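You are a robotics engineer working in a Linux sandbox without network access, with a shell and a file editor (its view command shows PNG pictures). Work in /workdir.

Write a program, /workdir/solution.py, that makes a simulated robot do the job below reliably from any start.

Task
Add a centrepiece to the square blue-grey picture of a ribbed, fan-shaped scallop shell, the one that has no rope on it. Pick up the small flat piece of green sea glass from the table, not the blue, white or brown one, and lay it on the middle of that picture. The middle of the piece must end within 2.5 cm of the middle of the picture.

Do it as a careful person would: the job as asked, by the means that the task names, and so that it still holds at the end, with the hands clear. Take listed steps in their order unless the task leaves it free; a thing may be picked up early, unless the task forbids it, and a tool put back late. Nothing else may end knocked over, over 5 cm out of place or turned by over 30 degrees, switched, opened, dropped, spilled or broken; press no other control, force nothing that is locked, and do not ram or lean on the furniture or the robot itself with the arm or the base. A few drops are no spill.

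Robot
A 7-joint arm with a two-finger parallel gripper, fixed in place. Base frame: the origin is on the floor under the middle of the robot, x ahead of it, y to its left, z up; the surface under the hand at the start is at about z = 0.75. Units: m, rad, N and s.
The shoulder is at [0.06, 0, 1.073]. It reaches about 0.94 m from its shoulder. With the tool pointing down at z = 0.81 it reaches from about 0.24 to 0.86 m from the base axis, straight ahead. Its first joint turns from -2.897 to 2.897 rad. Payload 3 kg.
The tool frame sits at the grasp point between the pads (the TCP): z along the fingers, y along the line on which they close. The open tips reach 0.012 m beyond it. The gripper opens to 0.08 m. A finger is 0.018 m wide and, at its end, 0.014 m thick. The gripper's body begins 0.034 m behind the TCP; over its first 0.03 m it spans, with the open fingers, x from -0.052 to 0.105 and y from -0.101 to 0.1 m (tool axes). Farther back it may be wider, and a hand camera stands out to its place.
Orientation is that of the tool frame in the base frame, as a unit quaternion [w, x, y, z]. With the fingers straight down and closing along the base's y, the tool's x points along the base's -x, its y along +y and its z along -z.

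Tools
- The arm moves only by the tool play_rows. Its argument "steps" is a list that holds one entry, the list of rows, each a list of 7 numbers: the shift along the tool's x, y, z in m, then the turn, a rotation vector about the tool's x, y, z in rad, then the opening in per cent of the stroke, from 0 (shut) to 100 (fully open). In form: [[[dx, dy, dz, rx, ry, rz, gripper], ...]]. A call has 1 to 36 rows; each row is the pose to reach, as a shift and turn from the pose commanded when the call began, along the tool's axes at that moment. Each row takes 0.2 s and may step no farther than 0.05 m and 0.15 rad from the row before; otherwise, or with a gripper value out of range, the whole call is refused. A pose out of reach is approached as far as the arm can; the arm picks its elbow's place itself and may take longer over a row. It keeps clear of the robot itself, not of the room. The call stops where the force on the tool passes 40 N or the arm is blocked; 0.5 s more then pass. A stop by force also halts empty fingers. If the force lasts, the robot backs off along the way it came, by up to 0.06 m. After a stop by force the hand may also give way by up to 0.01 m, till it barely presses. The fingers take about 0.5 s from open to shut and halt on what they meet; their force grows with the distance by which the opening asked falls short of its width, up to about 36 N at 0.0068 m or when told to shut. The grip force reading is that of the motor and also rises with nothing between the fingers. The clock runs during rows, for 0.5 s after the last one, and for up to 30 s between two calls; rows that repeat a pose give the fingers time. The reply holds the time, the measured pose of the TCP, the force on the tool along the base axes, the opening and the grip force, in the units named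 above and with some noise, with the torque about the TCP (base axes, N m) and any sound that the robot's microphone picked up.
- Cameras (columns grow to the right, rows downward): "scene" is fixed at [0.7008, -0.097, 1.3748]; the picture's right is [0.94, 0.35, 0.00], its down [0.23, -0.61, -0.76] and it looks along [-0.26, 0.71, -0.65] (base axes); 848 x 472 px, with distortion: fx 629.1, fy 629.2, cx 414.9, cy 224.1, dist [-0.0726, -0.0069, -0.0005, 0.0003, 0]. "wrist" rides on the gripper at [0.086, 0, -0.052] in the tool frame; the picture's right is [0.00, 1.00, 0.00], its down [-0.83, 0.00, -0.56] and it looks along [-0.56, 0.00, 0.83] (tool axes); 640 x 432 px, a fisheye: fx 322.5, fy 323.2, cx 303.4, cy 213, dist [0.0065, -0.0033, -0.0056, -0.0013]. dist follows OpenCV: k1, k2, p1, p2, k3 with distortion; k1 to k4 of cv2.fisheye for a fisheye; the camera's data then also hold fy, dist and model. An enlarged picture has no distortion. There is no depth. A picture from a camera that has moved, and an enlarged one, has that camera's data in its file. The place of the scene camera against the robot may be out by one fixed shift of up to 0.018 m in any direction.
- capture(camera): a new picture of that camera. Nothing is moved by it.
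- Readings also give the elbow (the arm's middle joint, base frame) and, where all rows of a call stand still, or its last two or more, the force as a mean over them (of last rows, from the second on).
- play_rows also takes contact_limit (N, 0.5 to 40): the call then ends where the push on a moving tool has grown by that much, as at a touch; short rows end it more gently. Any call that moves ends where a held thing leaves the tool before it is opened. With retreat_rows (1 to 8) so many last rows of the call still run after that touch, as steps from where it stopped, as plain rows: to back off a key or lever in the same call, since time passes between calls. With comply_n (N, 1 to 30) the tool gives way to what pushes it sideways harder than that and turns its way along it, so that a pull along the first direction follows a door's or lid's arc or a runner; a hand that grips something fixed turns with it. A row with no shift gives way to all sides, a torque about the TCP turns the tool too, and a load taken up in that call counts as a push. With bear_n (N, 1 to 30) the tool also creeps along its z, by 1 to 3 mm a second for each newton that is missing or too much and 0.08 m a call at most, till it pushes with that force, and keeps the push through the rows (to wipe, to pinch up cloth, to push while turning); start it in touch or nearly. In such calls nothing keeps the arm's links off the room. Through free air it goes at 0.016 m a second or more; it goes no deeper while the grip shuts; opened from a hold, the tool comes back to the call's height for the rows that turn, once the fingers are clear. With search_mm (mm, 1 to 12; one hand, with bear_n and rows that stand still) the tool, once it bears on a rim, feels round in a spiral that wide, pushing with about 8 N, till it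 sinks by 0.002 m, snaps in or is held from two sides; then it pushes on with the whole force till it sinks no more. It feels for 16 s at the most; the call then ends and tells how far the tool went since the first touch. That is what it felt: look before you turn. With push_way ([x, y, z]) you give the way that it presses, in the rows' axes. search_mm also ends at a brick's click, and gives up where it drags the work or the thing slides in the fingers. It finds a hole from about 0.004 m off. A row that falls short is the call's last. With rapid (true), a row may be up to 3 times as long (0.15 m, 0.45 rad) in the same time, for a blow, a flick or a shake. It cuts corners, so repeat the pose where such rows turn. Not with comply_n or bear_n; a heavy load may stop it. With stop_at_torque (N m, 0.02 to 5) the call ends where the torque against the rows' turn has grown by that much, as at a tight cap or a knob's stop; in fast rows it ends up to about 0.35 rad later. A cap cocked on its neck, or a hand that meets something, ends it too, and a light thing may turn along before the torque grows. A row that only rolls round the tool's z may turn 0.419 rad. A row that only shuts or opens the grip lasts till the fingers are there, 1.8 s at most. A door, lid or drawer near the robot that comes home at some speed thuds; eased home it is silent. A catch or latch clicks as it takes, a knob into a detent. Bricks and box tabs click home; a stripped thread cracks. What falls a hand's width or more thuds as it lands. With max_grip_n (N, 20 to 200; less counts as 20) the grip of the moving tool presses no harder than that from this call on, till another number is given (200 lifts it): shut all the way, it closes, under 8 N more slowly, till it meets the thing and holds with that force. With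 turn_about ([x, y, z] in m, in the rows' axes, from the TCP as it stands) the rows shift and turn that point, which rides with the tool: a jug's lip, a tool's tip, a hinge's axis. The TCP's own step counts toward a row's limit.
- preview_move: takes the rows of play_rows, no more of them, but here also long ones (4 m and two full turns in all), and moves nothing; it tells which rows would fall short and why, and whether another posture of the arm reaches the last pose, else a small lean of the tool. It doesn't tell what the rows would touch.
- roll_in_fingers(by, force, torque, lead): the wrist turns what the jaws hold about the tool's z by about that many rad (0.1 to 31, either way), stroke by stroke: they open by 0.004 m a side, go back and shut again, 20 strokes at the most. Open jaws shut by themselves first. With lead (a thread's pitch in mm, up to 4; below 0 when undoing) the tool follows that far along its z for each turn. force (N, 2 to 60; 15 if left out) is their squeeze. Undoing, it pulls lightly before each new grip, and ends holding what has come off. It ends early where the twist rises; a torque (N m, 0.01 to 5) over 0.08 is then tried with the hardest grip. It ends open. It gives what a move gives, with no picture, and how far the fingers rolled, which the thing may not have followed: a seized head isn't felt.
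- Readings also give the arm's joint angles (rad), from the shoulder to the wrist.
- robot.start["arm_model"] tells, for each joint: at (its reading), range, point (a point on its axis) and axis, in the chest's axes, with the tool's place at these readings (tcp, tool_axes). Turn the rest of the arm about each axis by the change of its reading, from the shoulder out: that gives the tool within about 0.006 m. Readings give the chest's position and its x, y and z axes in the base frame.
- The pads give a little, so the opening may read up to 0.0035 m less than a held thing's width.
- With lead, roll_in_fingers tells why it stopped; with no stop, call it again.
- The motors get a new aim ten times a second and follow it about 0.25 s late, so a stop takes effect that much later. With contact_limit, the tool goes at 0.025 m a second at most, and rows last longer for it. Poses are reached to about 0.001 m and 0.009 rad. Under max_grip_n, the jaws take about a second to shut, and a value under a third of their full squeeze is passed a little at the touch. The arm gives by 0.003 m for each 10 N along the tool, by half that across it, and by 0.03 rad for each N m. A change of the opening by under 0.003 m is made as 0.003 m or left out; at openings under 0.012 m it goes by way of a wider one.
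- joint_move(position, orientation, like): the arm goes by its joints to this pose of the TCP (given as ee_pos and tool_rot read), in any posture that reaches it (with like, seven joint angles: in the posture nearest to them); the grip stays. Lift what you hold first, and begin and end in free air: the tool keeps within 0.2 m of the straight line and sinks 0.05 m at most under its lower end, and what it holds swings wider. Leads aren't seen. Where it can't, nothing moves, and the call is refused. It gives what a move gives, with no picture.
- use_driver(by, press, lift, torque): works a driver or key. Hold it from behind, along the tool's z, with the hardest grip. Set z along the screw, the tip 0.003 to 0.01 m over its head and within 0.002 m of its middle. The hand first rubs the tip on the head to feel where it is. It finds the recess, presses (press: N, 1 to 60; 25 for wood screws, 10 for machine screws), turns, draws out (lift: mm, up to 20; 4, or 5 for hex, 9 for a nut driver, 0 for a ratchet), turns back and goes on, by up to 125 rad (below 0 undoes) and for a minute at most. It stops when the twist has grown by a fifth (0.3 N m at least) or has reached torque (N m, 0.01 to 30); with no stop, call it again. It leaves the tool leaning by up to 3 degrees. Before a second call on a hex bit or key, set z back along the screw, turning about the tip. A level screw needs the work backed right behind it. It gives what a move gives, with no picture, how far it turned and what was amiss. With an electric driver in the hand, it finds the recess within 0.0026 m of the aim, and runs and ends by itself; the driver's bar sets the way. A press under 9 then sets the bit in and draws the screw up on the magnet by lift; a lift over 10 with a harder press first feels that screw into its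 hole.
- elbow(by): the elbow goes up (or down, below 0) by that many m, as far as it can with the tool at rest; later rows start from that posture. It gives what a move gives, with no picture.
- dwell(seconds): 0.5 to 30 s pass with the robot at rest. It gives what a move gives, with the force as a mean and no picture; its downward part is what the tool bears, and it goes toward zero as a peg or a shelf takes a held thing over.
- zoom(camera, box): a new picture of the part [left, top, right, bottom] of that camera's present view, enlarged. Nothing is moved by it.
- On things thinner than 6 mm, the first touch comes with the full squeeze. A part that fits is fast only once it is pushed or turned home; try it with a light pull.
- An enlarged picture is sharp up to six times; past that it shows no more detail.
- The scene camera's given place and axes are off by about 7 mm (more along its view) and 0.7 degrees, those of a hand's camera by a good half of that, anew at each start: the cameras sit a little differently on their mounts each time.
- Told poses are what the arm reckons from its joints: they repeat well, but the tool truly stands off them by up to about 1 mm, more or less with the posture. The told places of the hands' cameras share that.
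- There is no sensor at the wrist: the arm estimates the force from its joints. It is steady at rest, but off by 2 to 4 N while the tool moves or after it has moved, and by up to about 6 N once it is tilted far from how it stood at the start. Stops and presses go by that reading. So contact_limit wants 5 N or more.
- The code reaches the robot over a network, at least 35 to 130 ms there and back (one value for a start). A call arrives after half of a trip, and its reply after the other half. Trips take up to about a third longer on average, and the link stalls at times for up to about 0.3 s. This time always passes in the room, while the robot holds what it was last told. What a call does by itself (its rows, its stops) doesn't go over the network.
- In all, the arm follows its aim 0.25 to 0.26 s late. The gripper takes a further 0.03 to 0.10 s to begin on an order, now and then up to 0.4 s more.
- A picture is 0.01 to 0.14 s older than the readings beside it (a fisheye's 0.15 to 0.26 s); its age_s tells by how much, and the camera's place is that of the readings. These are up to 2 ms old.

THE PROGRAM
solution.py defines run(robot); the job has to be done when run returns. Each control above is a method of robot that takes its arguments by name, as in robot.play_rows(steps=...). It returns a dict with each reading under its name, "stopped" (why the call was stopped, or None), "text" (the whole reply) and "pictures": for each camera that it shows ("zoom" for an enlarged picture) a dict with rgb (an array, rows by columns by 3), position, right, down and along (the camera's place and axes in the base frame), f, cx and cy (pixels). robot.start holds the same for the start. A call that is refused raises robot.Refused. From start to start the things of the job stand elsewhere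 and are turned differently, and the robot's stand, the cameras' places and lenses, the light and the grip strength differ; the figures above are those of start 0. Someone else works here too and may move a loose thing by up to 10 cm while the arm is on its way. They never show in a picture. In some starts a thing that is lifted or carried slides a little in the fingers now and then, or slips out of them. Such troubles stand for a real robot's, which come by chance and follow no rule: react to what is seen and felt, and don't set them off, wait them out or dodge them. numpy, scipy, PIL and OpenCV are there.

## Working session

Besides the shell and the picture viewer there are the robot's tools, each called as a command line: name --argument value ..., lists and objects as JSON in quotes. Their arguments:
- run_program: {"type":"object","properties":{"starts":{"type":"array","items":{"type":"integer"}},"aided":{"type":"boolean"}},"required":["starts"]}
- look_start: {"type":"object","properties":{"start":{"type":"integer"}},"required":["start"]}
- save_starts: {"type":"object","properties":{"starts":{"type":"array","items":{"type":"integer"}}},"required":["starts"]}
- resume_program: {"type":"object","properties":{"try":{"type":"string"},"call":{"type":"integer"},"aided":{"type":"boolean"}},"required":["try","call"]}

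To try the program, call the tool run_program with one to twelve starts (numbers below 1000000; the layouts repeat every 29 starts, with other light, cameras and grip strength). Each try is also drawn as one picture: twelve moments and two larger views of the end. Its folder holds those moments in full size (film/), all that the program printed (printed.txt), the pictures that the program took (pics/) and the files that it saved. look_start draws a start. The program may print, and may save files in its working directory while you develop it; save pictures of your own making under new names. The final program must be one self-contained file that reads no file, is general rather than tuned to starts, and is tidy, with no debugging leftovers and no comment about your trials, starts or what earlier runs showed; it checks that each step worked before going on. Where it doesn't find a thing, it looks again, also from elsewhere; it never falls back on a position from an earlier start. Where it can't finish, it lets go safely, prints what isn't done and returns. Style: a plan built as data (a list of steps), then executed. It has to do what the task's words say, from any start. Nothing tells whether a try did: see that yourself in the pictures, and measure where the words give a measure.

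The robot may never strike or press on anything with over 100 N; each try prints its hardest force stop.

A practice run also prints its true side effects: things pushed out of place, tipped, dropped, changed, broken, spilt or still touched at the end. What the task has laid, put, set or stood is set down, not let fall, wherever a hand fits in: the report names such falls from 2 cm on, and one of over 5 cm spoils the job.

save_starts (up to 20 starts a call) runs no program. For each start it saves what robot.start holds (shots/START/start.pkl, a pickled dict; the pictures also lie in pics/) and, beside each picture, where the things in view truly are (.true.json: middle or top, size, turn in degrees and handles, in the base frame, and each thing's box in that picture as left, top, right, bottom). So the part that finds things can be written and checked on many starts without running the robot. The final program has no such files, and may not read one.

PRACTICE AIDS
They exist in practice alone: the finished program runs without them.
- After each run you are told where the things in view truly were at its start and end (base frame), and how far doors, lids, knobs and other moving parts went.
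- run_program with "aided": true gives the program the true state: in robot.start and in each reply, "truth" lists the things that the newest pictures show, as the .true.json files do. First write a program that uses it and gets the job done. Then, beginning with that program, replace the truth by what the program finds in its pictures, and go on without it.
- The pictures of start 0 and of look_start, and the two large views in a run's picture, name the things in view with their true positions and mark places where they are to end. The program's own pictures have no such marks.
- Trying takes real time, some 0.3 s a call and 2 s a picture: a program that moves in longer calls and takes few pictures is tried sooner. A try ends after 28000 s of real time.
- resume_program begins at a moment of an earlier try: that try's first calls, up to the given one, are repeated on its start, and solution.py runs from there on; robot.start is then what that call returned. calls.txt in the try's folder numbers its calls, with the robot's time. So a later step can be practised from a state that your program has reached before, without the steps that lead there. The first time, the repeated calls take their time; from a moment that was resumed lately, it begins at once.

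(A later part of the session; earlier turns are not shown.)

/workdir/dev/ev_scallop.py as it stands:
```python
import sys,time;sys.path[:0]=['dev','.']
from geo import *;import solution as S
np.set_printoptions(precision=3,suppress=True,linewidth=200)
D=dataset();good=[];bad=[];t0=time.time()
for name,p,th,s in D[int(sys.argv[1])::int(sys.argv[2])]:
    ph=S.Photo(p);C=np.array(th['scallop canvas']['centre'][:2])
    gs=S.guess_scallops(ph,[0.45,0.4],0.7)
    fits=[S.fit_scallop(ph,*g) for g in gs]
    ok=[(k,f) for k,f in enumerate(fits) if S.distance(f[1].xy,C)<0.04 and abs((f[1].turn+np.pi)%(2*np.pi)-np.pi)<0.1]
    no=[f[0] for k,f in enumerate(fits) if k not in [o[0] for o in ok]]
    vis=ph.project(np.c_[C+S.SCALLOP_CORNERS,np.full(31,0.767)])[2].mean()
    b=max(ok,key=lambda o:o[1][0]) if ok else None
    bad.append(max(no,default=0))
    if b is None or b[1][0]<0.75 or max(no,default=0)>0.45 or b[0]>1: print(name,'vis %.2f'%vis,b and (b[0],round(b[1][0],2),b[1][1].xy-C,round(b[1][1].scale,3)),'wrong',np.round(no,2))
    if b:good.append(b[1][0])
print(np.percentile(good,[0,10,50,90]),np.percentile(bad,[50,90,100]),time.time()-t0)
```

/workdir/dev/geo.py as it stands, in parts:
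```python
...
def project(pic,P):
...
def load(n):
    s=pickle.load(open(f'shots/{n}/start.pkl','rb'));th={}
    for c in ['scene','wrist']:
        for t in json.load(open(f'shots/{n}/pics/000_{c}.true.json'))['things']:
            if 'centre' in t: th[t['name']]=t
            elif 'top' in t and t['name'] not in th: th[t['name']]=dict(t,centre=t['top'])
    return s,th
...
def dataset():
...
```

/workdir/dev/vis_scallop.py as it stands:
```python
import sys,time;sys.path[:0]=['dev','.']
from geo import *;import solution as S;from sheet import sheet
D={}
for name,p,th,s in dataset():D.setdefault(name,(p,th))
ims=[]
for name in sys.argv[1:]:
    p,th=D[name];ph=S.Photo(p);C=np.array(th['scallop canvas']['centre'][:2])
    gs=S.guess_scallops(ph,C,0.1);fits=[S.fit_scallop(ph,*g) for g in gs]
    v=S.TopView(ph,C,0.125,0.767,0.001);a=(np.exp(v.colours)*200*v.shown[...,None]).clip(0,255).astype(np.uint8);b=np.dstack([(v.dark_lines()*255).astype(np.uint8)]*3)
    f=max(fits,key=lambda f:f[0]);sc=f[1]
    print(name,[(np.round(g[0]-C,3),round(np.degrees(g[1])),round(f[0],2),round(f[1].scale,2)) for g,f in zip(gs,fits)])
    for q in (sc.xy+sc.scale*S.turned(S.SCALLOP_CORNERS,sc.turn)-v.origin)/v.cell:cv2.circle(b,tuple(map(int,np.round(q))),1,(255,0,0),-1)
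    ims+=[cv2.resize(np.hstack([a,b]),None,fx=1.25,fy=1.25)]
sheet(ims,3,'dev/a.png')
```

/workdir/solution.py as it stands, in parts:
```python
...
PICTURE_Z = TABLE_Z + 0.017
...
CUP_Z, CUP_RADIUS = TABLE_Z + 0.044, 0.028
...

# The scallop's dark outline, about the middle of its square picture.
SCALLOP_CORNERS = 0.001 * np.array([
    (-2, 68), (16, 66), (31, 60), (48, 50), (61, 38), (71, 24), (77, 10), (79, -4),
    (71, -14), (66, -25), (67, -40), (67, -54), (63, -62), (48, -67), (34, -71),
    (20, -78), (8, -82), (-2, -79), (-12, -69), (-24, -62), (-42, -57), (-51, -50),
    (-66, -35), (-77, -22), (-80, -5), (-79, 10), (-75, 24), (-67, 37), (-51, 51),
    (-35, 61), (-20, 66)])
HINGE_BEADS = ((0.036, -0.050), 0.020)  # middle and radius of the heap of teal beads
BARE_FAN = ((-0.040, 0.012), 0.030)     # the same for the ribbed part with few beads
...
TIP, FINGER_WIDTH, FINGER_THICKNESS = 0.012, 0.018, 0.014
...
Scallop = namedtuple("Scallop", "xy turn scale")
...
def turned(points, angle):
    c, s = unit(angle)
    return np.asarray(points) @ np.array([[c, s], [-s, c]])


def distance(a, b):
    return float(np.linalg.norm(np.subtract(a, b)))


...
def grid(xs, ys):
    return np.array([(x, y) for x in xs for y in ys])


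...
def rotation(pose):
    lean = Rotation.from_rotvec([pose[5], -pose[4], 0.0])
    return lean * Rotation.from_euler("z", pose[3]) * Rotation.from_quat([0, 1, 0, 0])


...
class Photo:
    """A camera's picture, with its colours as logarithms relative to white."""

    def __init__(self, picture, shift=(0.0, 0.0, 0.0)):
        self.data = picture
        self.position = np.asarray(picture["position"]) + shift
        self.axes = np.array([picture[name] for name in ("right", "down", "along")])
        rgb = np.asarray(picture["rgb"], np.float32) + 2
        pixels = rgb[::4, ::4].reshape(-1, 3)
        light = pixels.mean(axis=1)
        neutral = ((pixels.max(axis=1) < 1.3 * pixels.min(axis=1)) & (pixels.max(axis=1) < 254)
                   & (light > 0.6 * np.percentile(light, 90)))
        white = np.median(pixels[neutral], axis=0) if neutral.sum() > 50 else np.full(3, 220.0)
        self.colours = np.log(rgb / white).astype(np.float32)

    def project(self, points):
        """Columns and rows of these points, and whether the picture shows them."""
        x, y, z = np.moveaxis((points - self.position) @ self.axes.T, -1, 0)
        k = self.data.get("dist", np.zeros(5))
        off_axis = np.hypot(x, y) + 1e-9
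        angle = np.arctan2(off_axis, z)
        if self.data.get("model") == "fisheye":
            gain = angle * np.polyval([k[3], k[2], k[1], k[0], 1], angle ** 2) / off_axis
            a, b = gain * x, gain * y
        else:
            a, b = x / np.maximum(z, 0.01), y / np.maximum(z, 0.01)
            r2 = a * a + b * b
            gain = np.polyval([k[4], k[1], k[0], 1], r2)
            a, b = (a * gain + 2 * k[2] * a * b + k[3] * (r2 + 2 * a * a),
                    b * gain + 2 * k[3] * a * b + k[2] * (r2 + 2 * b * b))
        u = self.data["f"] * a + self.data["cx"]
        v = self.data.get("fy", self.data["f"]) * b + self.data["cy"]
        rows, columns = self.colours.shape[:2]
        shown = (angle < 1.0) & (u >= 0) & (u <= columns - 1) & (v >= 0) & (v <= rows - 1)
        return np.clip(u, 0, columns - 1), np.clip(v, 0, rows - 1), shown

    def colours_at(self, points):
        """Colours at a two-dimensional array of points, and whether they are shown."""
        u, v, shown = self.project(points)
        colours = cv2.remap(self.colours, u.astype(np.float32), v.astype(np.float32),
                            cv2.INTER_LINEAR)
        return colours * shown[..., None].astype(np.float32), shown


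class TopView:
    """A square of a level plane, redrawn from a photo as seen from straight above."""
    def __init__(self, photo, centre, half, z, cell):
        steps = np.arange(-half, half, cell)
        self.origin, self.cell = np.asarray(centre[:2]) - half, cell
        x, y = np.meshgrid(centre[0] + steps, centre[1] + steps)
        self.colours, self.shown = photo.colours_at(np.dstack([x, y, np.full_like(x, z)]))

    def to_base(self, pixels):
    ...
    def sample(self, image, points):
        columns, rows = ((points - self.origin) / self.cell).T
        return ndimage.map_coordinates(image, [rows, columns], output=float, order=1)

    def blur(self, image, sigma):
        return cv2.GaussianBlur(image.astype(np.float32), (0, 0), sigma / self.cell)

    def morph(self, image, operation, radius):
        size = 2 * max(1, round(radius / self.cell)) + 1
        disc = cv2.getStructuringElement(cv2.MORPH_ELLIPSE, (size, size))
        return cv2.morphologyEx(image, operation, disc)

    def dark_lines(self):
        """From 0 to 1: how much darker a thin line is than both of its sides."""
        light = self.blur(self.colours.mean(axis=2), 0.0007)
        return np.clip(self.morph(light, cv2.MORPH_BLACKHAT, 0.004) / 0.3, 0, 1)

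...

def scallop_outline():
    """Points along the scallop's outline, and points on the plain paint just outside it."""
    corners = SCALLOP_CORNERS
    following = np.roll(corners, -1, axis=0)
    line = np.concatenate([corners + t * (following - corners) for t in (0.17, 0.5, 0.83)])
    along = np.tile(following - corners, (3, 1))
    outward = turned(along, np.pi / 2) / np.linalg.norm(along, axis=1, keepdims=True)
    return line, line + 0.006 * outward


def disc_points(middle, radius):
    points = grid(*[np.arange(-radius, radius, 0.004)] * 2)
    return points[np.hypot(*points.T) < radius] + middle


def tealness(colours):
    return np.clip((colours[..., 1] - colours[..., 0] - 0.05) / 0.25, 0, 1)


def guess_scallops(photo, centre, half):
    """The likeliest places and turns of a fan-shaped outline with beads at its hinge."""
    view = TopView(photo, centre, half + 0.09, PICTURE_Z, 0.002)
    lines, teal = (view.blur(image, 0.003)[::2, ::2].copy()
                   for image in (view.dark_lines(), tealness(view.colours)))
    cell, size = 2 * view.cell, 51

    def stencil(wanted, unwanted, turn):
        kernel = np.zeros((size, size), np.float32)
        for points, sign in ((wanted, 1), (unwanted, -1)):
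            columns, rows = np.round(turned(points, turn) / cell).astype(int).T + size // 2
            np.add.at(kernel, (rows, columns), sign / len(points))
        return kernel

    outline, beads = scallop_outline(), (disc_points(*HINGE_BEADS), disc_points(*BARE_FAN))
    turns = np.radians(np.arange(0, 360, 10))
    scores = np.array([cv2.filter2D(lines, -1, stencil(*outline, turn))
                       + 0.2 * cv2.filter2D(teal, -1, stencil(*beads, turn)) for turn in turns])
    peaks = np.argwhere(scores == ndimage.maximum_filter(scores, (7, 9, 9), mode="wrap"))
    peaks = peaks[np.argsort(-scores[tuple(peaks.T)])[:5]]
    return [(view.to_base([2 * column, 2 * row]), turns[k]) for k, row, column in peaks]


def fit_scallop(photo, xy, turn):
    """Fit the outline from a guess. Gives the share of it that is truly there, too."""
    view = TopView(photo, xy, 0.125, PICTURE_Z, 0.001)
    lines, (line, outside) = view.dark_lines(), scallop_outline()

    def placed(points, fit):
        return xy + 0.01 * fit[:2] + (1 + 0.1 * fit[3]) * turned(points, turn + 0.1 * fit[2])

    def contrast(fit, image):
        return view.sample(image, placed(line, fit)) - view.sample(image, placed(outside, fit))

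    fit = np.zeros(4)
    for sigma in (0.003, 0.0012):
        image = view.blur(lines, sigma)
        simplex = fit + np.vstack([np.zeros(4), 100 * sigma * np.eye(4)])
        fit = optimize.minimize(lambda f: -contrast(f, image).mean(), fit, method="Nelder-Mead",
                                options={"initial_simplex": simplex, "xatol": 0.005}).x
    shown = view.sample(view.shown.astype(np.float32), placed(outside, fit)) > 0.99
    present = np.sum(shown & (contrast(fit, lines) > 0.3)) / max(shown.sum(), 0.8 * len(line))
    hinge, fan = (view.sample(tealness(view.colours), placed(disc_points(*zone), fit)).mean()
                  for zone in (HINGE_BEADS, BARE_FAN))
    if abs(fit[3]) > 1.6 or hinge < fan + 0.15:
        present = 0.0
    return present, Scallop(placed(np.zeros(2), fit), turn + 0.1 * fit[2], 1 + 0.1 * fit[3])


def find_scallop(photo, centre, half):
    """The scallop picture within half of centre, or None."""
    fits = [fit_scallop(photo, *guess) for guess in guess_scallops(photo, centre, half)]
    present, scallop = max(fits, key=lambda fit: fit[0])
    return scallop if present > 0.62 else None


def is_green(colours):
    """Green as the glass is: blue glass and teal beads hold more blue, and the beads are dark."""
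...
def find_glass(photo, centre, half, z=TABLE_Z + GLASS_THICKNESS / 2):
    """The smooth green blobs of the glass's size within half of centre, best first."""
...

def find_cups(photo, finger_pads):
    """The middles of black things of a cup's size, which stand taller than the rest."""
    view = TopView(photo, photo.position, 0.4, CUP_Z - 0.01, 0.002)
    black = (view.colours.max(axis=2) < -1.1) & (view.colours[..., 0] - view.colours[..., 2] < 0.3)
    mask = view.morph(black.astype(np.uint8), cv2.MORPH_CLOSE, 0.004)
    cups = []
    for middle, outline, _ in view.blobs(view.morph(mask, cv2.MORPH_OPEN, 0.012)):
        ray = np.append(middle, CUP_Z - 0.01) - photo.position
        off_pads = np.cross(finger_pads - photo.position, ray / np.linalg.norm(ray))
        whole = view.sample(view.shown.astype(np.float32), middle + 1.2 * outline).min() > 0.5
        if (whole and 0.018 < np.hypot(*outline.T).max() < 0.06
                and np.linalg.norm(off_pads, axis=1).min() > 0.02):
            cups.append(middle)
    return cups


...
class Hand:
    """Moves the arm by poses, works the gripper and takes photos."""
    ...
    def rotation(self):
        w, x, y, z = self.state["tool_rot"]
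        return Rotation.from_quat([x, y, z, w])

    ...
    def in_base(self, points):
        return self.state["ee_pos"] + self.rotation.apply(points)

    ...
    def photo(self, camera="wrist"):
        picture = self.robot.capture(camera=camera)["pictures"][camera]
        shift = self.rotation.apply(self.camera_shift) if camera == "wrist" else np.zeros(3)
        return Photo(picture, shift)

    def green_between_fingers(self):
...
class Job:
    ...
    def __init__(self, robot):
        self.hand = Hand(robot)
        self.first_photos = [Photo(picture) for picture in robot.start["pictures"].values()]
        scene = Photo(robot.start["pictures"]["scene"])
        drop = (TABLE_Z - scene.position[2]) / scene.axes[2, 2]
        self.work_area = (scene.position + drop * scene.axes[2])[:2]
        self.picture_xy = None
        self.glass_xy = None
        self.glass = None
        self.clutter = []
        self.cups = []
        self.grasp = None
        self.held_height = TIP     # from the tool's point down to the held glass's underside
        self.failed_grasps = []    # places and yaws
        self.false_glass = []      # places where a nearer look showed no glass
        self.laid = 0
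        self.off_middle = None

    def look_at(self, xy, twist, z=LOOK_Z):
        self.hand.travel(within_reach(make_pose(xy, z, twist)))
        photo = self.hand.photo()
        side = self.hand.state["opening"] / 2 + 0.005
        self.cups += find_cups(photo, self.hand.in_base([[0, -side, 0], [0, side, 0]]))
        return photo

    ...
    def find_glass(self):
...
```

View /workdir/dev/a.png

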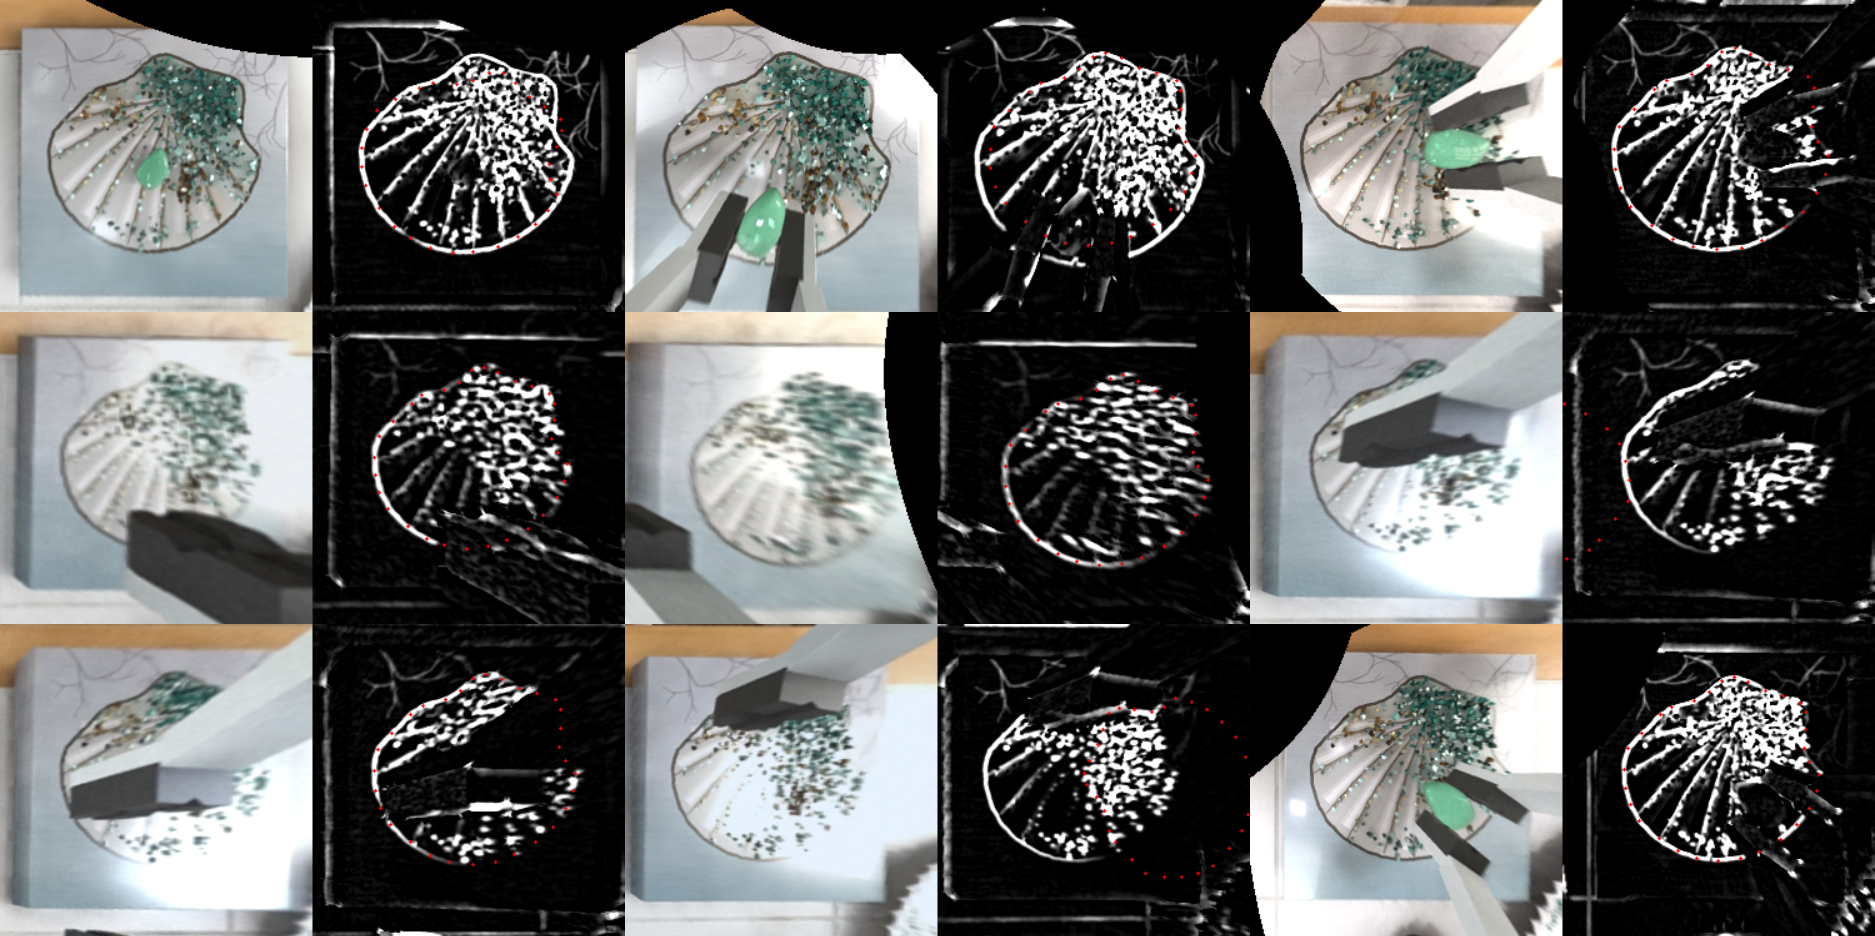

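```bash
cd /workdir; python3 - <<'E'
import re
s=open('solution.py').read()
s=s.replace('''# The scallop's dark outline, about the middle of its square picture.
''','''# The scallop's dark outline and ribs, about the middle of its square picture.
''')
s=s.replace('''HINGE_BEADS = ''','''SCALLOP_RIBS = 0.001 * np.array([
    [(-66, -31), (-25, -41)], [(-77, -4), (-40, -26)], [(-66, 28), (-22, -17)],
    [(-49, 49), (-17, -5)], [(-20, 61), (-7, 16)], [(4, 62), (7, 17)],
    [(27, 59), (24, 30)], [(48, 45), (39, 20)]])
HINGE_BEADS = ''',1)

# photo with finger mask
s=s.replace('''    def __init__(self, picture, shift=(0.0, 0.0, 0.0)):
        self.data = picture
        self.position = np.asarray(picture["position"]) + shift
''','''    def __init__(self, picture, hand=None):
        """hand is given for a picture of the camera that rides on it."""
        self.data = picture
        self.position = np.asarray(picture["position"], float)
        self.fingers = None
        if hand:
            self.position = self.position + hand.rotation.apply(hand.camera_shift)
            gap = 0.0 if hand.holding else hand.state["opening"]
            self.fingers = np.asarray(hand.state["ee_pos"]), hand.rotation.as_matrix(), gap
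''')
s=s.replace('''        return np.clip(u, 0, columns - 1), np.clip(v, 0, rows - 1), shown
''','''        if self.fingers:
            shown &= ~self.behind_fingers(points)
        return np.clip(u, 0, columns - 1), np.clip(v, 0, rows - 1), shown

    def behind_fingers(self, points):
        tool, axes, gap = self.fingers
        eye, rays = (self.position - tool) @ axes, (points - self.position) @ axes
        to_front = (FINGER_WIDTH / 2 - eye[0]) / np.minimum(rays[..., 0], -1e-6)
        aside = np.abs(eye[1] + to_front * rays[..., 1]) - gap / 2
        depth = eye[2] + to_front * rays[..., 2]
        reach = TIP + (0.003 if gap else 0.012)
        return (depth < -0.022) | ((depth < reach) & (aside > -0.004 + 0.3 * np.minimum(depth, 0))
                                   & (aside < (0.019 if gap else 0.029)))
''')
a=s.index('def scallop_outline():');b=s.index('def disc_points')
s=s[:a]+'''def scallop_lines():
    """Points on the scallop's outline and ribs, and points on the plain paint beside them."""
    outline = np.stack([SCALLOP_CORNERS, np.roll(SCALLOP_CORNERS, -1, axis=0)], axis=1)
    on, beside = [], []
    for start, end in np.concatenate([outline, SCALLOP_RIBS]):
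        length = distance(start, end)
        count = round(length / 0.005)
        points = start + np.outer((np.arange(count) + 0.5) / count, end - start)
        on.append(points)
        beside.append(points + 0.006 * turned(end - start, np.pi / 2) / length)
    return np.concatenate(on), np.concatenate(beside)


'''+s[b:]
s=s.replace("outline, beads = scallop_outline(), (","drawing, beads = scallop_lines(), (").replace("stencil(*outline, turn)","stencil(*drawing, turn)")
s=s.replace("[:5]]","[:3]]").replace("(7, 9, 9)","(7, 13, 13)")
a=s.index('def fit_scallop(');b=s.index('def find_scallop')
s=s[:a]+'''def fit_scallop(photo, xy, turn):
    """Fit the drawing from a guess. Gives the share of its lines that is truly there, too."""
    view = TopView(photo, xy, 0.135, PICTURE_Z, 0.001)
    lines, (on, beside) = view.dark_lines(), scallop_lines()
    dark, plain = view.blur(lines, 0.001), 1 - view.blur(lines, 0.0013)

    def placed(points, fit):
        return xy + 0.01 * fit[:2] + (1 + 0.1 * fit[3]) * turned(points, turn + 0.1 * fit[2])

    def matches(fit):
        return view.sample(dark, placed(on, fit)) * view.sample(plain, placed(beside, fit))

    def best_shift(twist_and_size):
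        fit, reach = np.array([0, 0, *twist_and_size]), 16

        def patches(image, points):
            columns, rows = np.round((placed(points, fit) - view.origin) / view.cell).astype(int).T
            windows = np.lib.stride_tricks.sliding_window_view(image, (2 * reach + 1,) * 2)
            return windows[rows - reach, columns - reach, ::2, ::2]

        scores = (patches(dark, on) * patches(plain, beside)).mean(axis=0)
        row, column = np.unravel_index(scores.argmax(), scores.shape)
        return scores.max(), 0.1 * (2 * column - reach), 0.1 * (2 * row - reach), *twist_and_size

    fit = np.array(max(map(best_shift, grid(np.linspace(-4, 4, 21), np.linspace(-1, 1, 9))))[1:])
    simplex = fit + np.vstack([np.zeros(4), 0.1 * np.eye(4)])
    fit = optimize.minimize(lambda f: -matches(f).mean(), fit, method="Nelder-Mead",
                            options={"initial_simplex": simplex, "xatol": 0.005}).x
    shown = view.sample(view.shown, placed(on, fit)) * view.sample(view.shown, placed(beside, fit))
    present = np.sum(shown * (matches(fit) > 0.2)) / max(shown.sum(), 0.75 * len(on))
    return present, Scallop(placed(np.zeros(2), fit), turn + 0.1 * fit[2], 1 + 0.1 * fit[3])


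'''+s[b:]
s=s.replace('''        self.colours, self.shown = photo.colours_at(np.dstack([x, y, np.full_like(x, z)]))
''','''        self.colours, shown = photo.colours_at(np.dstack([x, y, np.full_like(x, z)]))
        self.shown = shown.astype(np.float32)
''')
s=s.replace("view.shown.astype(np.float32)","view.shown")
s=s.replace('''        return np.clip(self.morph(light, cv2.MORPH_BLACKHAT, 0.004) / 0.3, 0, 1)''','''        darker = self.morph(light, cv2.MORPH_BLACKHAT, 0.004)
        return np.clip(darker / 0.25, 0, 1) * self.morph(self.shown, cv2.MORPH_ERODE, 0.003)''')
# cups no longer need the pads
s=s.replace("def find_cups(photo, finger_pads):","def find_cups(photo):")
a=s.index("        ray = np.append(middle, CUP_Z");b=s.index("    return cups")
s=s[:a]+'''        whole = view.sample(view.shown, middle + 1.2 * outline).min() > 0.5
        if whole and 0.018 < np.hypot(*outline.T).max() < 0.06:
            cups.append(middle)
'''+s[b:]
s=s.replace('''        side = self.hand.state["opening"] / 2 + 0.005
        self.cups += find_cups(photo, self.hand.in_base([[0, -side, 0], [0, side, 0]]))
''','''        self.cups += find_cups(photo)
''')
s=s.replace('''        shift = self.rotation.apply(self.camera_shift) if camera == "wrist" else np.zeros(3)
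        return Photo(picture, shift)
''','''        return Photo(picture, self if camera == "wrist" else None)
''')
s=s.replace('''        self.first_photos = [Photo(picture) for picture in robot.start["pictures"].values()]
        scene = Photo(robot.start["pictures"]["scene"])
''','''        scene = Photo(robot.start["pictures"]["scene"])
        self.first_photos = [scene, Photo(robot.start["pictures"]["wrist"], self.hand)]
''')
open('solution.py','w').write(s)
E
cat >> dev/geo.py <<'E'
def photo(S,p,st):
    class R: start=st
    h=S.Hand(R)
    if st['finger_force']>10: h.opening=0
    return S.Photo(p,h if p.get('model')=='fisheye' else None)
E
sed -i 's/ph=S.Photo(p)/ph=photo(S,p,s)/' dev/ev_scallop.py dev/vis_scallop.py; sed -i 's/D.setdefault(name,(p,th))/D.setdefault(name,(p,th,s))/; s/p,th=D\[name\]/p,th,s=D[name]/' dev/vis_scallop.py
python3 dev/vis_scallop.py 9:end 9:over 10:over 13:high 10:v0 11:v0 11:v2 1:v0 6:over
```

```text
9:end [(array([ 0.002, -0.002]), 0, np.float64(0.96), np.float64(1.06)), (array([-0.006, -0.09 ]), 100, np.float64(0.46), np.float64(0.92)), (array([ 0.106, -0.03 ]), 250, np.float64(0.24), np.float64(0.89))]
9:over [(array([0.014, 0.01 ]), 350, np.float64(0.78), np.float64(1.13)), (array([ 0.106, -0.026]), 250, np.float64(0.24), np.float64(0.91)), (array([-0.014, -0.074]), 80, np.float64(0.42), np.float64(0.88))]
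10:over [(array([-0.006, -0.002]), 350, np.float64(0.95), np.float64(1.08)), (array([-0.042, -0.062]), 50, np.float64(0.33), np.float64(0.94)), (array([ 0.006, -0.134]), 140, np.float64(0.17), np.float64(0.94))]
13:high [(array([ 0.002, -0.002]), 0, np.float64(0.67), np.float64(0.97)), (array([-0.018, -0.05 ]), 50, np.float64(0.41), np.float64(1.07)), (array([ 0.086, -0.006]), 270, np.float64(0.27), np.float64(1.07))]
10:v0 [(array([0.006, 0.002]), 350, np.float64(0.25), np.float64(0.91)), (array([-0.09, -0.09]), 260, np.float64(0.18), np.float64(1.01)), (array([-0.17 ,  0.038]), 160, np.float64(0.1), np.float64(1.1))]
11:v0 [(array([-0.134,  0.09 ]), 260, np.float64(0.11), np.float64(1.07)), (array([-0.174,  0.126]), 310, np.float64(0.06), np.float64(0.9)), (array([-0.154,  0.01 ]), 180, np.float64(0.1), np.float64(0.93))]
11:v2 [(array([-0.002, -0.006]), 350, np.float64(0.44), np.float64(1.02)), (array([-0.042, -0.062]), 50, np.float64(0.27), np.float64(0.9)), (array([-0.018, -0.114]), 110, np.float64(0.23), np.float64(0.91))]
1:v0 [(array([-0.01 ,  0.002]), 0, np.float64(0.68), np.float64(0.95)), (array([-0.03 , -0.042]), 60, np.float64(0.35), np.float64(1.08)), (array([-0.118, -0.03 ]), 180, np.float64(0.33), np.float64(0.92))]
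6:over [(array([ 0.002, -0.002]), 0, np.float64(0.91), np.float64(0.98)), (array([-0.018, -0.05 ]), 50, np.float64(0.46), np.float64(0.92)), (array([-0.01 , -0.078]), 80, np.float64(0.38), np.float64(0.91))]
```

View /workdir/dev/a.png

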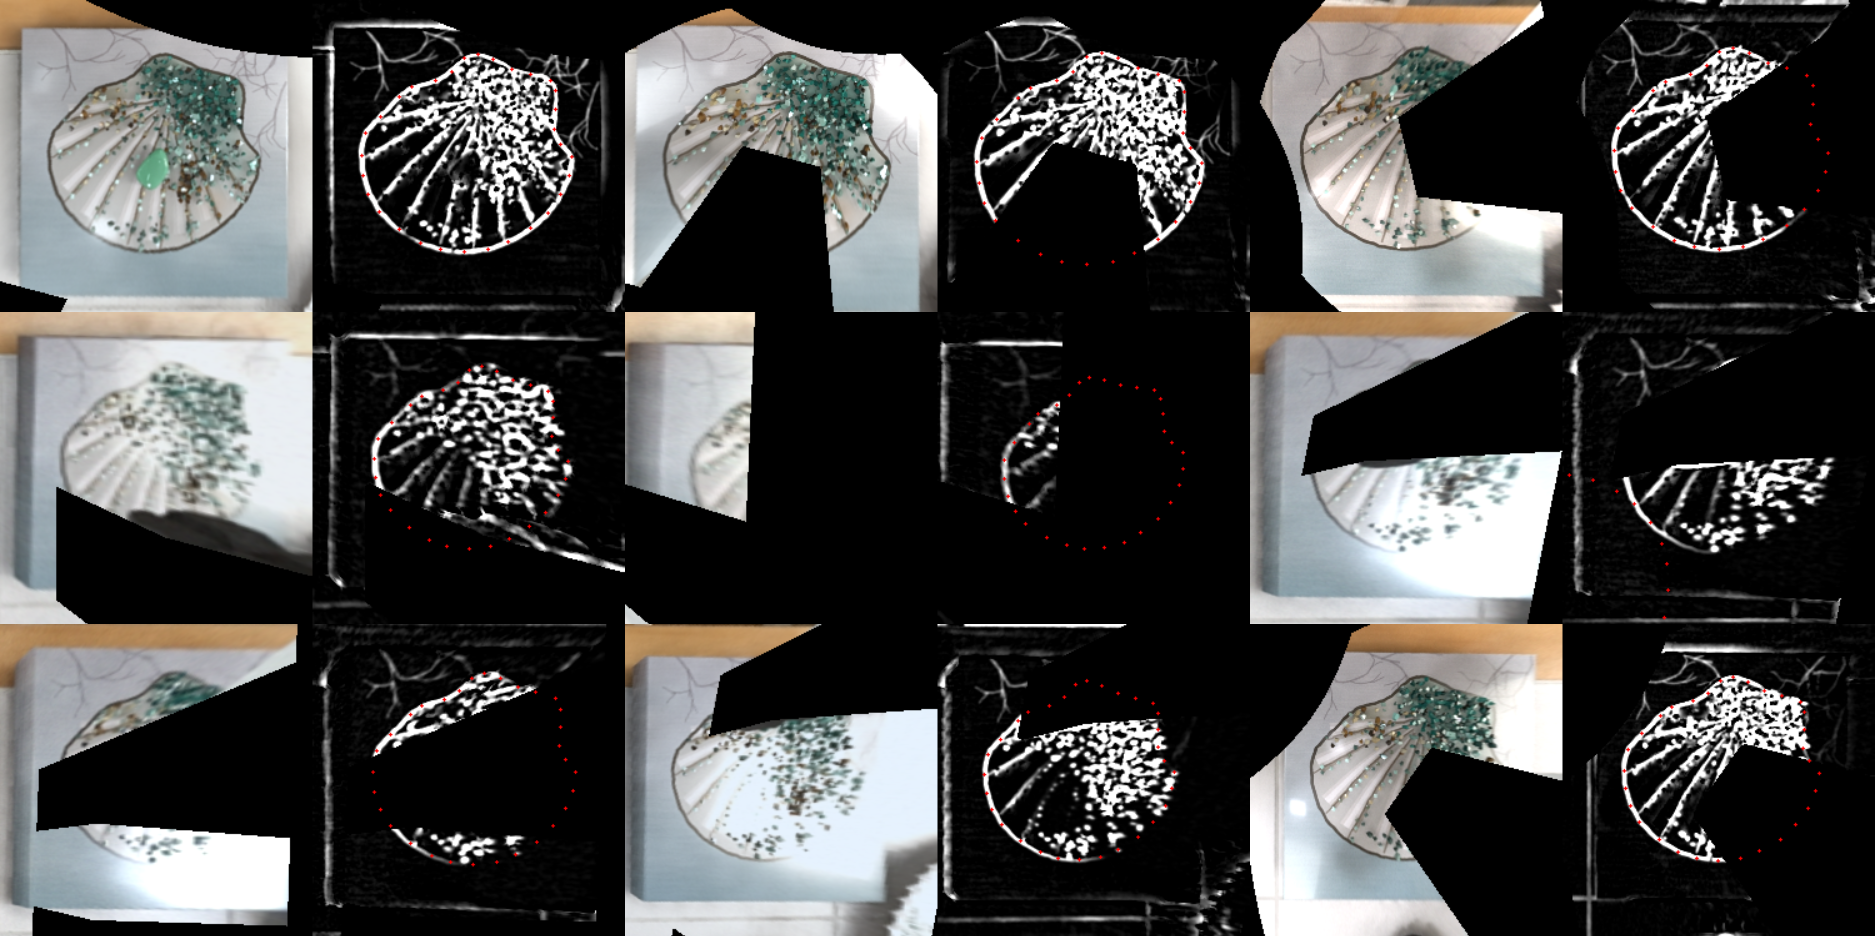

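```bash
cd /workdir; python3 - <<'E'
s=open('solution.py').read()
s=s.replace('''        return (depth < -0.022) | ((depth < reach) & (aside > -0.004 + 0.3 * np.minimum(depth, 0))
                                   & (aside < (0.019 if gap else 0.029)))''','''        inner, outer = -0.002 - 0.1 * gap, 0.019 if gap else 0.029
        return (depth < -0.022) | ((depth < reach) & (inner < aside) & (aside < outer))''')
s=s.replace("np.linspace(-1, 1, 9)","np.linspace(-1.2, 1.2, 11)")
open('solution.py','w').write(s)
E
cat > dev/ev_glass.py <<'E'
import sys,time;sys.path[:0]=['dev','.']
from geo import *;import solution as S
np.set_printoptions(precision=3,suppress=True,linewidth=200)
D=dataset();good=[];bad=[];t0=time.time();sz=[]
for name,p,th,s in D[int(sys.argv[1])::int(sys.argv[2])]:
    if name.split(':')[1] in('held','over'):continue
    ph=photo(S,p,s);G=np.array(th['green sea glass']['centre'])
    vis=ph.project(G+np.array([[0.02,0,0],[-0.02,0,0],[0,0.02,0],[0,-0.02,0]]))[2].all()
    f=S.find_glass(ph,[0.45,0.4],0.7,G[2])
    ok=[g for g in f if S.distance(g.xy,G[:2])<0.045];no=[g for g in f if S.distance(g.xy,G[:2])>=0.045]
    f2=[g for g in S.find_glass(ph,G[:2],0.15,G[2])]
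    ok2=[g for g in f2 if S.distance(g.xy,G[:2])<0.045];no2=[g for g in f2 if S.distance(g.xy,G[:2])>=0.045]
    if (vis and (not ok or not ok2 or ok[0].misfit>0.6 or ok2[0].misfit>0.6)) or no or no2: print(name,vis,[round(g.misfit,2) for g in ok+ok2],'wrong',[(g.xy,round(g.misfit,2)) for g in no+no2])
    if ok2:good.append(ok2[0].misfit)
    if ok2 and p.get('model')=='fisheye' and 'wrist' not in name: sz.append(np.sort(cv2.minAreaRect((1000*ok2[0].outline).astype(np.float32))[1]))
print(np.percentile(good,[0,10,50,90,100]),time.time()-t0,np.percentile(sz,[0,10,50,90,100],axis=0).T)
E
export OMP_NUM_THREADS=1; python3 dev/ev_glass.py 0 1 > dev/o1 2>&1 & python3 dev/ev_scallop.py 0 1 > dev/o2 2>&1; wait; cat dev/o1; grep -v "vis 0.[0-4].* None wrong \[0.[0-3]" dev/o2 | sed 's/np.float64//g'
```

```text
43:wrist True [np.float64(0.77), np.float64(0.68)] wrong []
9:pre True [] wrong []
[0.081 0.134 0.201 0.315 0.677] 49.460936069488525 [[18.385 19.092 19.782 21.065 23.212]
 [28.134 28.845 29.372 31.145 33.571]]
0:wrist vis 1.00 (0, (0.7), array([ 0.003, -0.003]), (1.003)) wrong [0.47 0.39]
3:scene vis 1.00 (0, (0.95), array([-0.001, -0.007]), (1.005)) wrong [0.37 0.46]
3:wrist vis 0.94 (2, (0.36), array([-0.008,  0.006]), (0.952)) wrong [0.34 0.31]
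6:scene vis 1.00 (0, (0.98), array([ 0.005, -0.009]), (1.012)) wrong [0.46 0.5 ]
7:wrist vis 0.71 (1, (0.53), array([-0.01 , -0.003]), (0.887)) wrong [0.41 0.5 ]
9:scene vis 1.00 (0, (0.97), array([-0.007, -0.014]), (1.007)) wrong [0.42 0.46]
9:wrist vis 1.00 None wrong [0.32 0.37 0.39]
12:scene vis 1.00 (0, (0.89), array([0.008, 0.011]), (1.005)) wrong [0.45 0.46]
12:wrist vis 1.00 None wrong [0.33 0.45 0.27]
13:scene vis 1.00 (0, (0.98), array([ 0.009, -0.024]), (0.982)) wrong [0.42 0.51]
14:wrist vis 1.00 (0, (0.65), array([-0.011, -0.003]), (0.958)) wrong [0.37 0.51]
15:scene vis 1.00 (0, (0.95), array([ 0.017, -0.007]), (0.992)) wrong [0.27 0.48]
15:wrist vis 1.00 (0, (0.68), array([ 0.007, -0.001]), (1.011)) wrong [0.51 0.38]
17:scene vis 1.00 (0, (0.98), array([0.005, 0.01 ]), (0.974)) wrong [0.46 0.39]
18:scene vis 1.00 (0, (0.93), array([-0.007,  0.006]), (1.022)) wrong [0.47 0.4 ]
29:scene vis 1.00 (0, (0.96), array([ 0.01 , -0.006]), (0.988)) wrong [0.46 0.11]
31:wrist vis 1.00 (0, (0.67), array([0.   , 0.003]), (1.0)) wrong [0.14 0.05]
32:scene vis 1.00 (0, (0.98), array([-0.018,  0.003]), (1.004)) wrong [0.5  0.38]
34:scene vis 1.00 (0, (0.97), array([0.007, 0.013]), (1.007)) wrong [0.47 0.39]
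34:wrist vis 1.00 (0, (0.63), array([-0.007, -0.004]), (0.978)) wrong [0.39 0.31]
35:scene vis 1.00 (0, (0.96), array([0.005, 0.003]), (1.0)) wrong [0.51 0.34]
38:wrist vis 1.00 (0, (0.47), array([-0.001, -0.007]), (0.986)) wrong [0.51 0.37]
39:scene vis 1.00 (0, (0.84), array([0.009, 0.015]), (0.987)) wrong [0.51 0.29]
40:scene vis 1.00 (0, (0.96), array([-0.013, -0.01 ]), (1.01)) wrong [0.47 0.28]
40:wrist vis 1.00 (0, (0.96), array([0.011, 0.015]), (1.025)) wrong [0.34 0.46]
42:scene vis 1.00 (0, (0.98), array([0.011, 0.017]), (0.977)) wrong [0.52 0.47]
43:scene vis 1.00 (0, (0.98), array([-0.006,  0.018]), (0.991)) wrong [0.49 0.46]
43:wrist vis 0.29 None wrong [0.41 0.44 0.31]
44:scene vis 1.00 (0, (0.99), array([ 0.001, -0.005]), (0.992)) wrong [0.43 0.46]
45:wrist vis 1.00 (0, (0.62), array([-0.004, -0.001]), (0.978)) wrong [0.62 0.5 ]
59:scene vis 1.00 (0, (0.96), array([-0.006, -0.01 ]), (1.007)) wrong [0.43 0.46]
59:wrist vis 1.00 (0, (0.83), array([ 0.002, -0.001]), (1.004)) wrong [0.46 0.12]
62:scene vis 1.00 (0, (0.96), array([-0.015, -0.026]), (0.979)) wrong [0.47 0.12]
62:wrist vis 1.00 (0, (0.72), array([-0.005, -0.   ]), (0.979)) wrong [0.53 0.36]
64:scene vis 1.00 (0, (0.98), array([-0.01 ,  0.004]), (0.992)) wrong [0.47 0.22]
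65:scene vis 1.00 (0, (0.99), array([0.013, 0.011]), (1.0)) wrong [0.48 0.54]
67:scene vis 1.00 (0, (0.98), array([-0.012,  0.014]), (0.983)) wrong [0.46 0.4 ]
68:wrist vis 1.00 (0, (0.56), array([-0.017,  0.002]), (0.954)) wrong [0.3  0.42]
69:scene vis 1.00 (0, (0.98), array([ 0.013, -0.01 ]), (0.981)) wrong [0.41 0.5 ]
71:scene vis 1.00 (0, (0.96), array([-0.008,  0.002]), (0.998)) wrong [0.47 0.53]
72:scene vis 1.00 (0, (0.97), array([ 0.02 , -0.003]), (1.025)) wrong [0.46 0.33]
72:wrist vis 1.00 (2, (0.6), array([-0.003, -0.005]), (0.959)) wrong [0.45 0.42]
75:scene vis 1.00 (0, (0.98), array([ 0.015, -0.006]), (0.992)) wrong [0.49 0.43]
75:wrist vis 1.00 (0, (0.78), array([-0.002,  0.002]), (0.985)) wrong [0.55 0.59]
76:scene vis 1.00 (0, (0.96), array([-0.009, -0.012]), (1.005)) wrong [0.41 0.5 ]
77:wrist vis 0.61 None wrong [0.18 0.12 0.06]
1:v0 vis 0.65 (0, (0.7), array([-0.011, -0.002]), (0.954)) wrong [0.52 0.31]
1:v1 vis 0.48 None wrong [0.53 0.39 0.46]
1:end vis 1.00 (0, (0.98), array([-0.001, -0.007]), (0.976)) wrong [0.48 0.4 ]
1:endscene vis 1.00 (0, (0.89), array([-0.001, -0.035]), (0.986)) wrong [0.47 0.37]
3:v1 vis 0.00 None wrong [0.4  0.49 0.53]
3:over vis 0.77 (0, (0.75), array([ 0.001, -0.002]), (0.954)) wrong [0.41 0.48]
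3:endscene vis 1.00 (0, (0.94), array([-0.001, -0.007]), (1.005)) wrong [0.38 0.46]
5:v1 vis 0.00 None wrong [0.5  0.45 0.54]
5:v2 vis 0.00 None wrong [0.41 0.3  0.43]
5:held vis 0.00 None wrong [0.45 0.49 0.17]
5:over vis 0.77 (0, (0.74), array([-0.003, -0.003]), (1.033)) wrong [0.45 0.46]
6:v2 vis 0.58 (0, (0.49), array([-0.   , -0.002]), (0.964)) wrong [0.47 0.36]
6:held vis 0.32 (2, (0.35), array([-0.002, -0.   ]), (0.967)) wrong [0.35 0.21]
6:over vis 0.77 (0, (0.9), array([ 0.002, -0.003]), (0.977)) wrong [0.49 0.17]
6:endscene vis 1.00 (0, (0.97), array([ 0.005, -0.008]), (1.012)) wrong [0.47 0.49]
7:v1 vis 0.52 (2, (0.95), array([-0.006, -0.007]), (0.967)) wrong [0.45 0.48]
7:v2 vis 0.35 (0, (0.52), array([-0.004, -0.004]), (0.906)) wrong [0.29 0.34]
8:v2 vis 0.35 (0, (0.6), array([-0.005,  0.008]), (0.964)) wrong [0.27 0.25]
8:over vis 0.77 (0, (0.93), array([-0.001,  0.002]), (0.96)) wrong [0.46 0.18]
9:high vis 0.68 None wrong [0.14 0.12 0.04]
9:v0 vis 0.65 (0, (0.69), array([ 0.023, -0.011]), (1.063)) wrong [0.54 0.17]
9:v1 vis 0.00 None wrong [0.56 0.41 0.5 ]
9:v2 vis 0.00 None wrong [0.47 0.43 0.44]
9:pre vis 0.00 None wrong [0.41 0.41 0.41]
9:endscene vis 1.00 (0, (0.96), array([-0.007, -0.014]), (1.006)) wrong [0.46 0.41]
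10:high vis 0.71 (0, (0.6), array([0.001, 0.004]), (0.997)) wrong [0.43 0.47]
10:v0 vis 0.23 None wrong [0.49 0.42 0.31]
10:endscene vis 1.00 (0, (0.73), array([ 0.014, -0.007]), (0.989)) wrong [0.35 0.32]
11:v1 vis 0.29 None wrong [0.46 0.45 0.47]
11:v2 vis 0.58 (0, (0.45), array([ 0.006, -0.002]), (1.024)) wrong [0.24 0.27]
11:v0 vis 1.00 (0, (0.82), array([0.005, 0.001]), (1.013)) wrong [0.46 0.26]
11:v1 vis 0.58 None wrong [0.43 0.35 0.31]
11:v2 vis 0.52 (0, (0.48), array([0.003, 0.001]), (0.998)) wrong [0.16 0.25]
12:v0 vis 0.29 (0, (0.47), array([-0.003,  0.012]), (0.958)) wrong [0.26 0.23]
12:v0 vis 0.29 (0, (0.46), array([-0.002,  0.01 ]), (0.964)) wrong [0.25 0.29]
13:high vis 0.65 None wrong [0.48 0.55 0.35]
13:v0 vis 0.23 None wrong [0.52 0.43 0.28]
13:v1 vis 0.45 None wrong [0.41 0.41 0.3 ]
13:v2 vis 0.26 None wrong [0.49 0.28 0.32]
13:held vis 0.00 None wrong [0.44 0.52 0.24]
13:over vis 0.71 (0, (0.67), array([0.007, 0.001]), (1.004)) wrong [0.26 0.28]
13:v1 vis 0.87 (0, (0.95), array([0.005, 0.008]), (1.016)) wrong [0.52 0.44]
14:v0 vis 0.87 (0, (0.89), array([-0.004,  0.003]), (0.957)) wrong [0.63 0.28]
14:held vis 0.42 (0, (0.68), array([-0.   ,  0.003]), (0.96)) wrong [0.31 0.36]
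14:lost vis 1.00 (0, (0.97), array([0.   , 0.001]), (0.977)) wrong [0.49 0.29]
14:v0 vis 1.00 (0, (0.98), array([-0.   ,  0.001]), (0.972)) wrong [0.51 0.21]
14:pre vis 0.48 (0, (0.82), array([0.   , 0.002]), (0.971)) wrong [0.49 0.45]
14:held vis 0.42 (0, (0.73), array([-0.   ,  0.003]), (0.962)) wrong [0.34 0.4 ]
14:lost vis 1.00 (0, (0.98), array([0.   , 0.001]), (0.978)) wrong [0.22 0.45]
[0.347 0.682 0.931 0.977] [0.355 0.497 0.627] 320.3972942829132
```

```bash
cd /workdir; python3 - <<'E'
s=open('solution.py').read()
s=s.replace('''    shown = view.sample(view.shown, placed(on, fit)) * view.sample(view.shown, placed(beside, fit))
    present = np.sum(shown * (matches(fit) > 0.2)) / max(shown.sum(), 0.75 * len(on))
''','''    shown = view.sample(view.shown, placed(on, fit)) * view.sample(view.shown, placed(beside, fit))
    contrast = view.sample(dark, placed(on, fit)) - view.sample(dark, placed(beside, fit))
    present = np.sum(shown * np.clip(contrast / 0.25, -1, 1)) / max(shown.sum(), 0.7 * len(on))
''')
s=s.replace('''(patches(dark, on) * patches(plain, beside)).mean(axis=0)''','''(patches(dark, on) - patches(dark, beside)).mean(axis=0)''')
s=s.replace('''    dark, plain = view.blur(lines, 0.001), 1 - view.blur(lines, 0.0013)
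''','''    dark = view.blur(lines, 0.001)
''')
s=s.replace('''        return view.sample(dark, placed(on, fit)) * view.sample(plain, placed(beside, fit))''','''        return view.sample(dark, placed(on, fit)) - view.sample(dark, placed(beside, fit))''')
s=s.replace('''    contrast = view.sample(dark, placed(on, fit)) - view.sample(dark, placed(beside, fit))
''','').replace("np.clip(contrast / 0.25","np.clip(matches(fit) / 0.25")
open('solution.py','w').write(s)
E
cat > dev/ev_scallop.py <<'E'
import sys,time;sys.path[:0]=['dev','.']
from geo import *;import solution as S
np.set_printoptions(precision=3,suppress=True,linewidth=200)
D=dataset();out=[]
for name,p,th,s in D[int(sys.argv[1])::int(sys.argv[2])]:
    ph=photo(S,p,s);C=np.array(th['scallop canvas']['centre'][:2])
    fits=[S.fit_scallop(ph,*g) for g in S.guess_scallops(ph,[0.45,0.4],0.7)]
    for pr,f in fits:
        v=S.TopView(ph,f.xy,0.12,0.767,0.001);t=S.tealness(v.colours)
        hz,fz=[f.xy+f.scale*S.turned(S.disc_points(*z),f.turn) for z in (S.HINGE_BEADS,S.BARE_FAN)]
        ok=S.distance(f.xy,C)<0.04 and abs((f.turn+np.pi)%(2*np.pi)-np.pi)<0.1
        out.append((name,ok,pr,S.distance(f.xy,C),f.scale,v.sample(t,hz).mean(),v.sample(v.shown,hz).mean(),v.sample(t,fz).mean()))
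pickle.dump(out,open(f'dev/sc{sys.argv[1]}.pkl','wb'))
E
cat > dev/ev_sc2.py <<'E'
import pickle,numpy as np
np.set_printoptions(precision=2,suppress=True,linewidth=200)
o=pickle.load(open('dev/sc0.pkl','rb'))+pickle.load(open('dev/sc1.pkl','rb'))
for tag in ['scene','endscene','wrist','over','end','lost','high']:
    v=[x[2] for x in o if x[1] and x[0].split(':')[1]==tag];print(tag,len(v),np.percentile(v,[0,10,50,100]))
for x in sorted([x for x in o if not x[1]],key=lambda x:-x[2])[:14]:print(x[0],np.array(x[2:]))
E
export OMP_NUM_THREADS=1; python3 dev/ev_scallop.py 0 2 & python3 dev/ev_scallop.py 1 2; wait; python3 dev/ev_sc2.py
```

```text
scene 60 [0.85 0.92 0.95 0.97]
endscene 12 [0.67 0.81 0.94 0.97]
wrist 55 [0.44 0.68 0.88 0.95]
over 11 [0.71 0.78 0.92 0.97]
end 12 [0.94 0.95 0.96 0.97]
lost 5 [0.83 0.88 0.95 0.96]
high 10 [0.69 0.83 0.9  0.96]
45:wrist [0.44 0.4  1.05 0.18 1.   0.22]
1:v0 [0.43 0.02 0.9  0.26 0.81 0.  ]
5:over [0.42 0.08 0.95 0.69 1.   0.  ]
3:v1 [0.4  0.34 1.04 0.46 1.   0.  ]
75:wrist [0.4  0.4  1.06 0.21 1.   0.23]
14:pre [0.38 0.01 0.96 0.31 0.71 0.  ]
13:held [0.37 0.33 0.88 0.25 1.   0.  ]
1:pre [0.37 0.34 0.94 0.16 1.   0.01]
13:v0 [0.37 0.33 0.97 0.14 1.   0.  ]
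9:v0 [0.36 0.04 0.86 0.72 1.   0.  ]
14:held [0.36 0.01 0.95 0.12 0.28 0.  ]
18:scene [0.36 0.05 0.86 0.35 1.   0.  ]
6:over [0.35 0.05 0.89 0.62 1.   0.01]
15:wrist [0.35 0.35 0.97 0.72 1.   0.  ]
```

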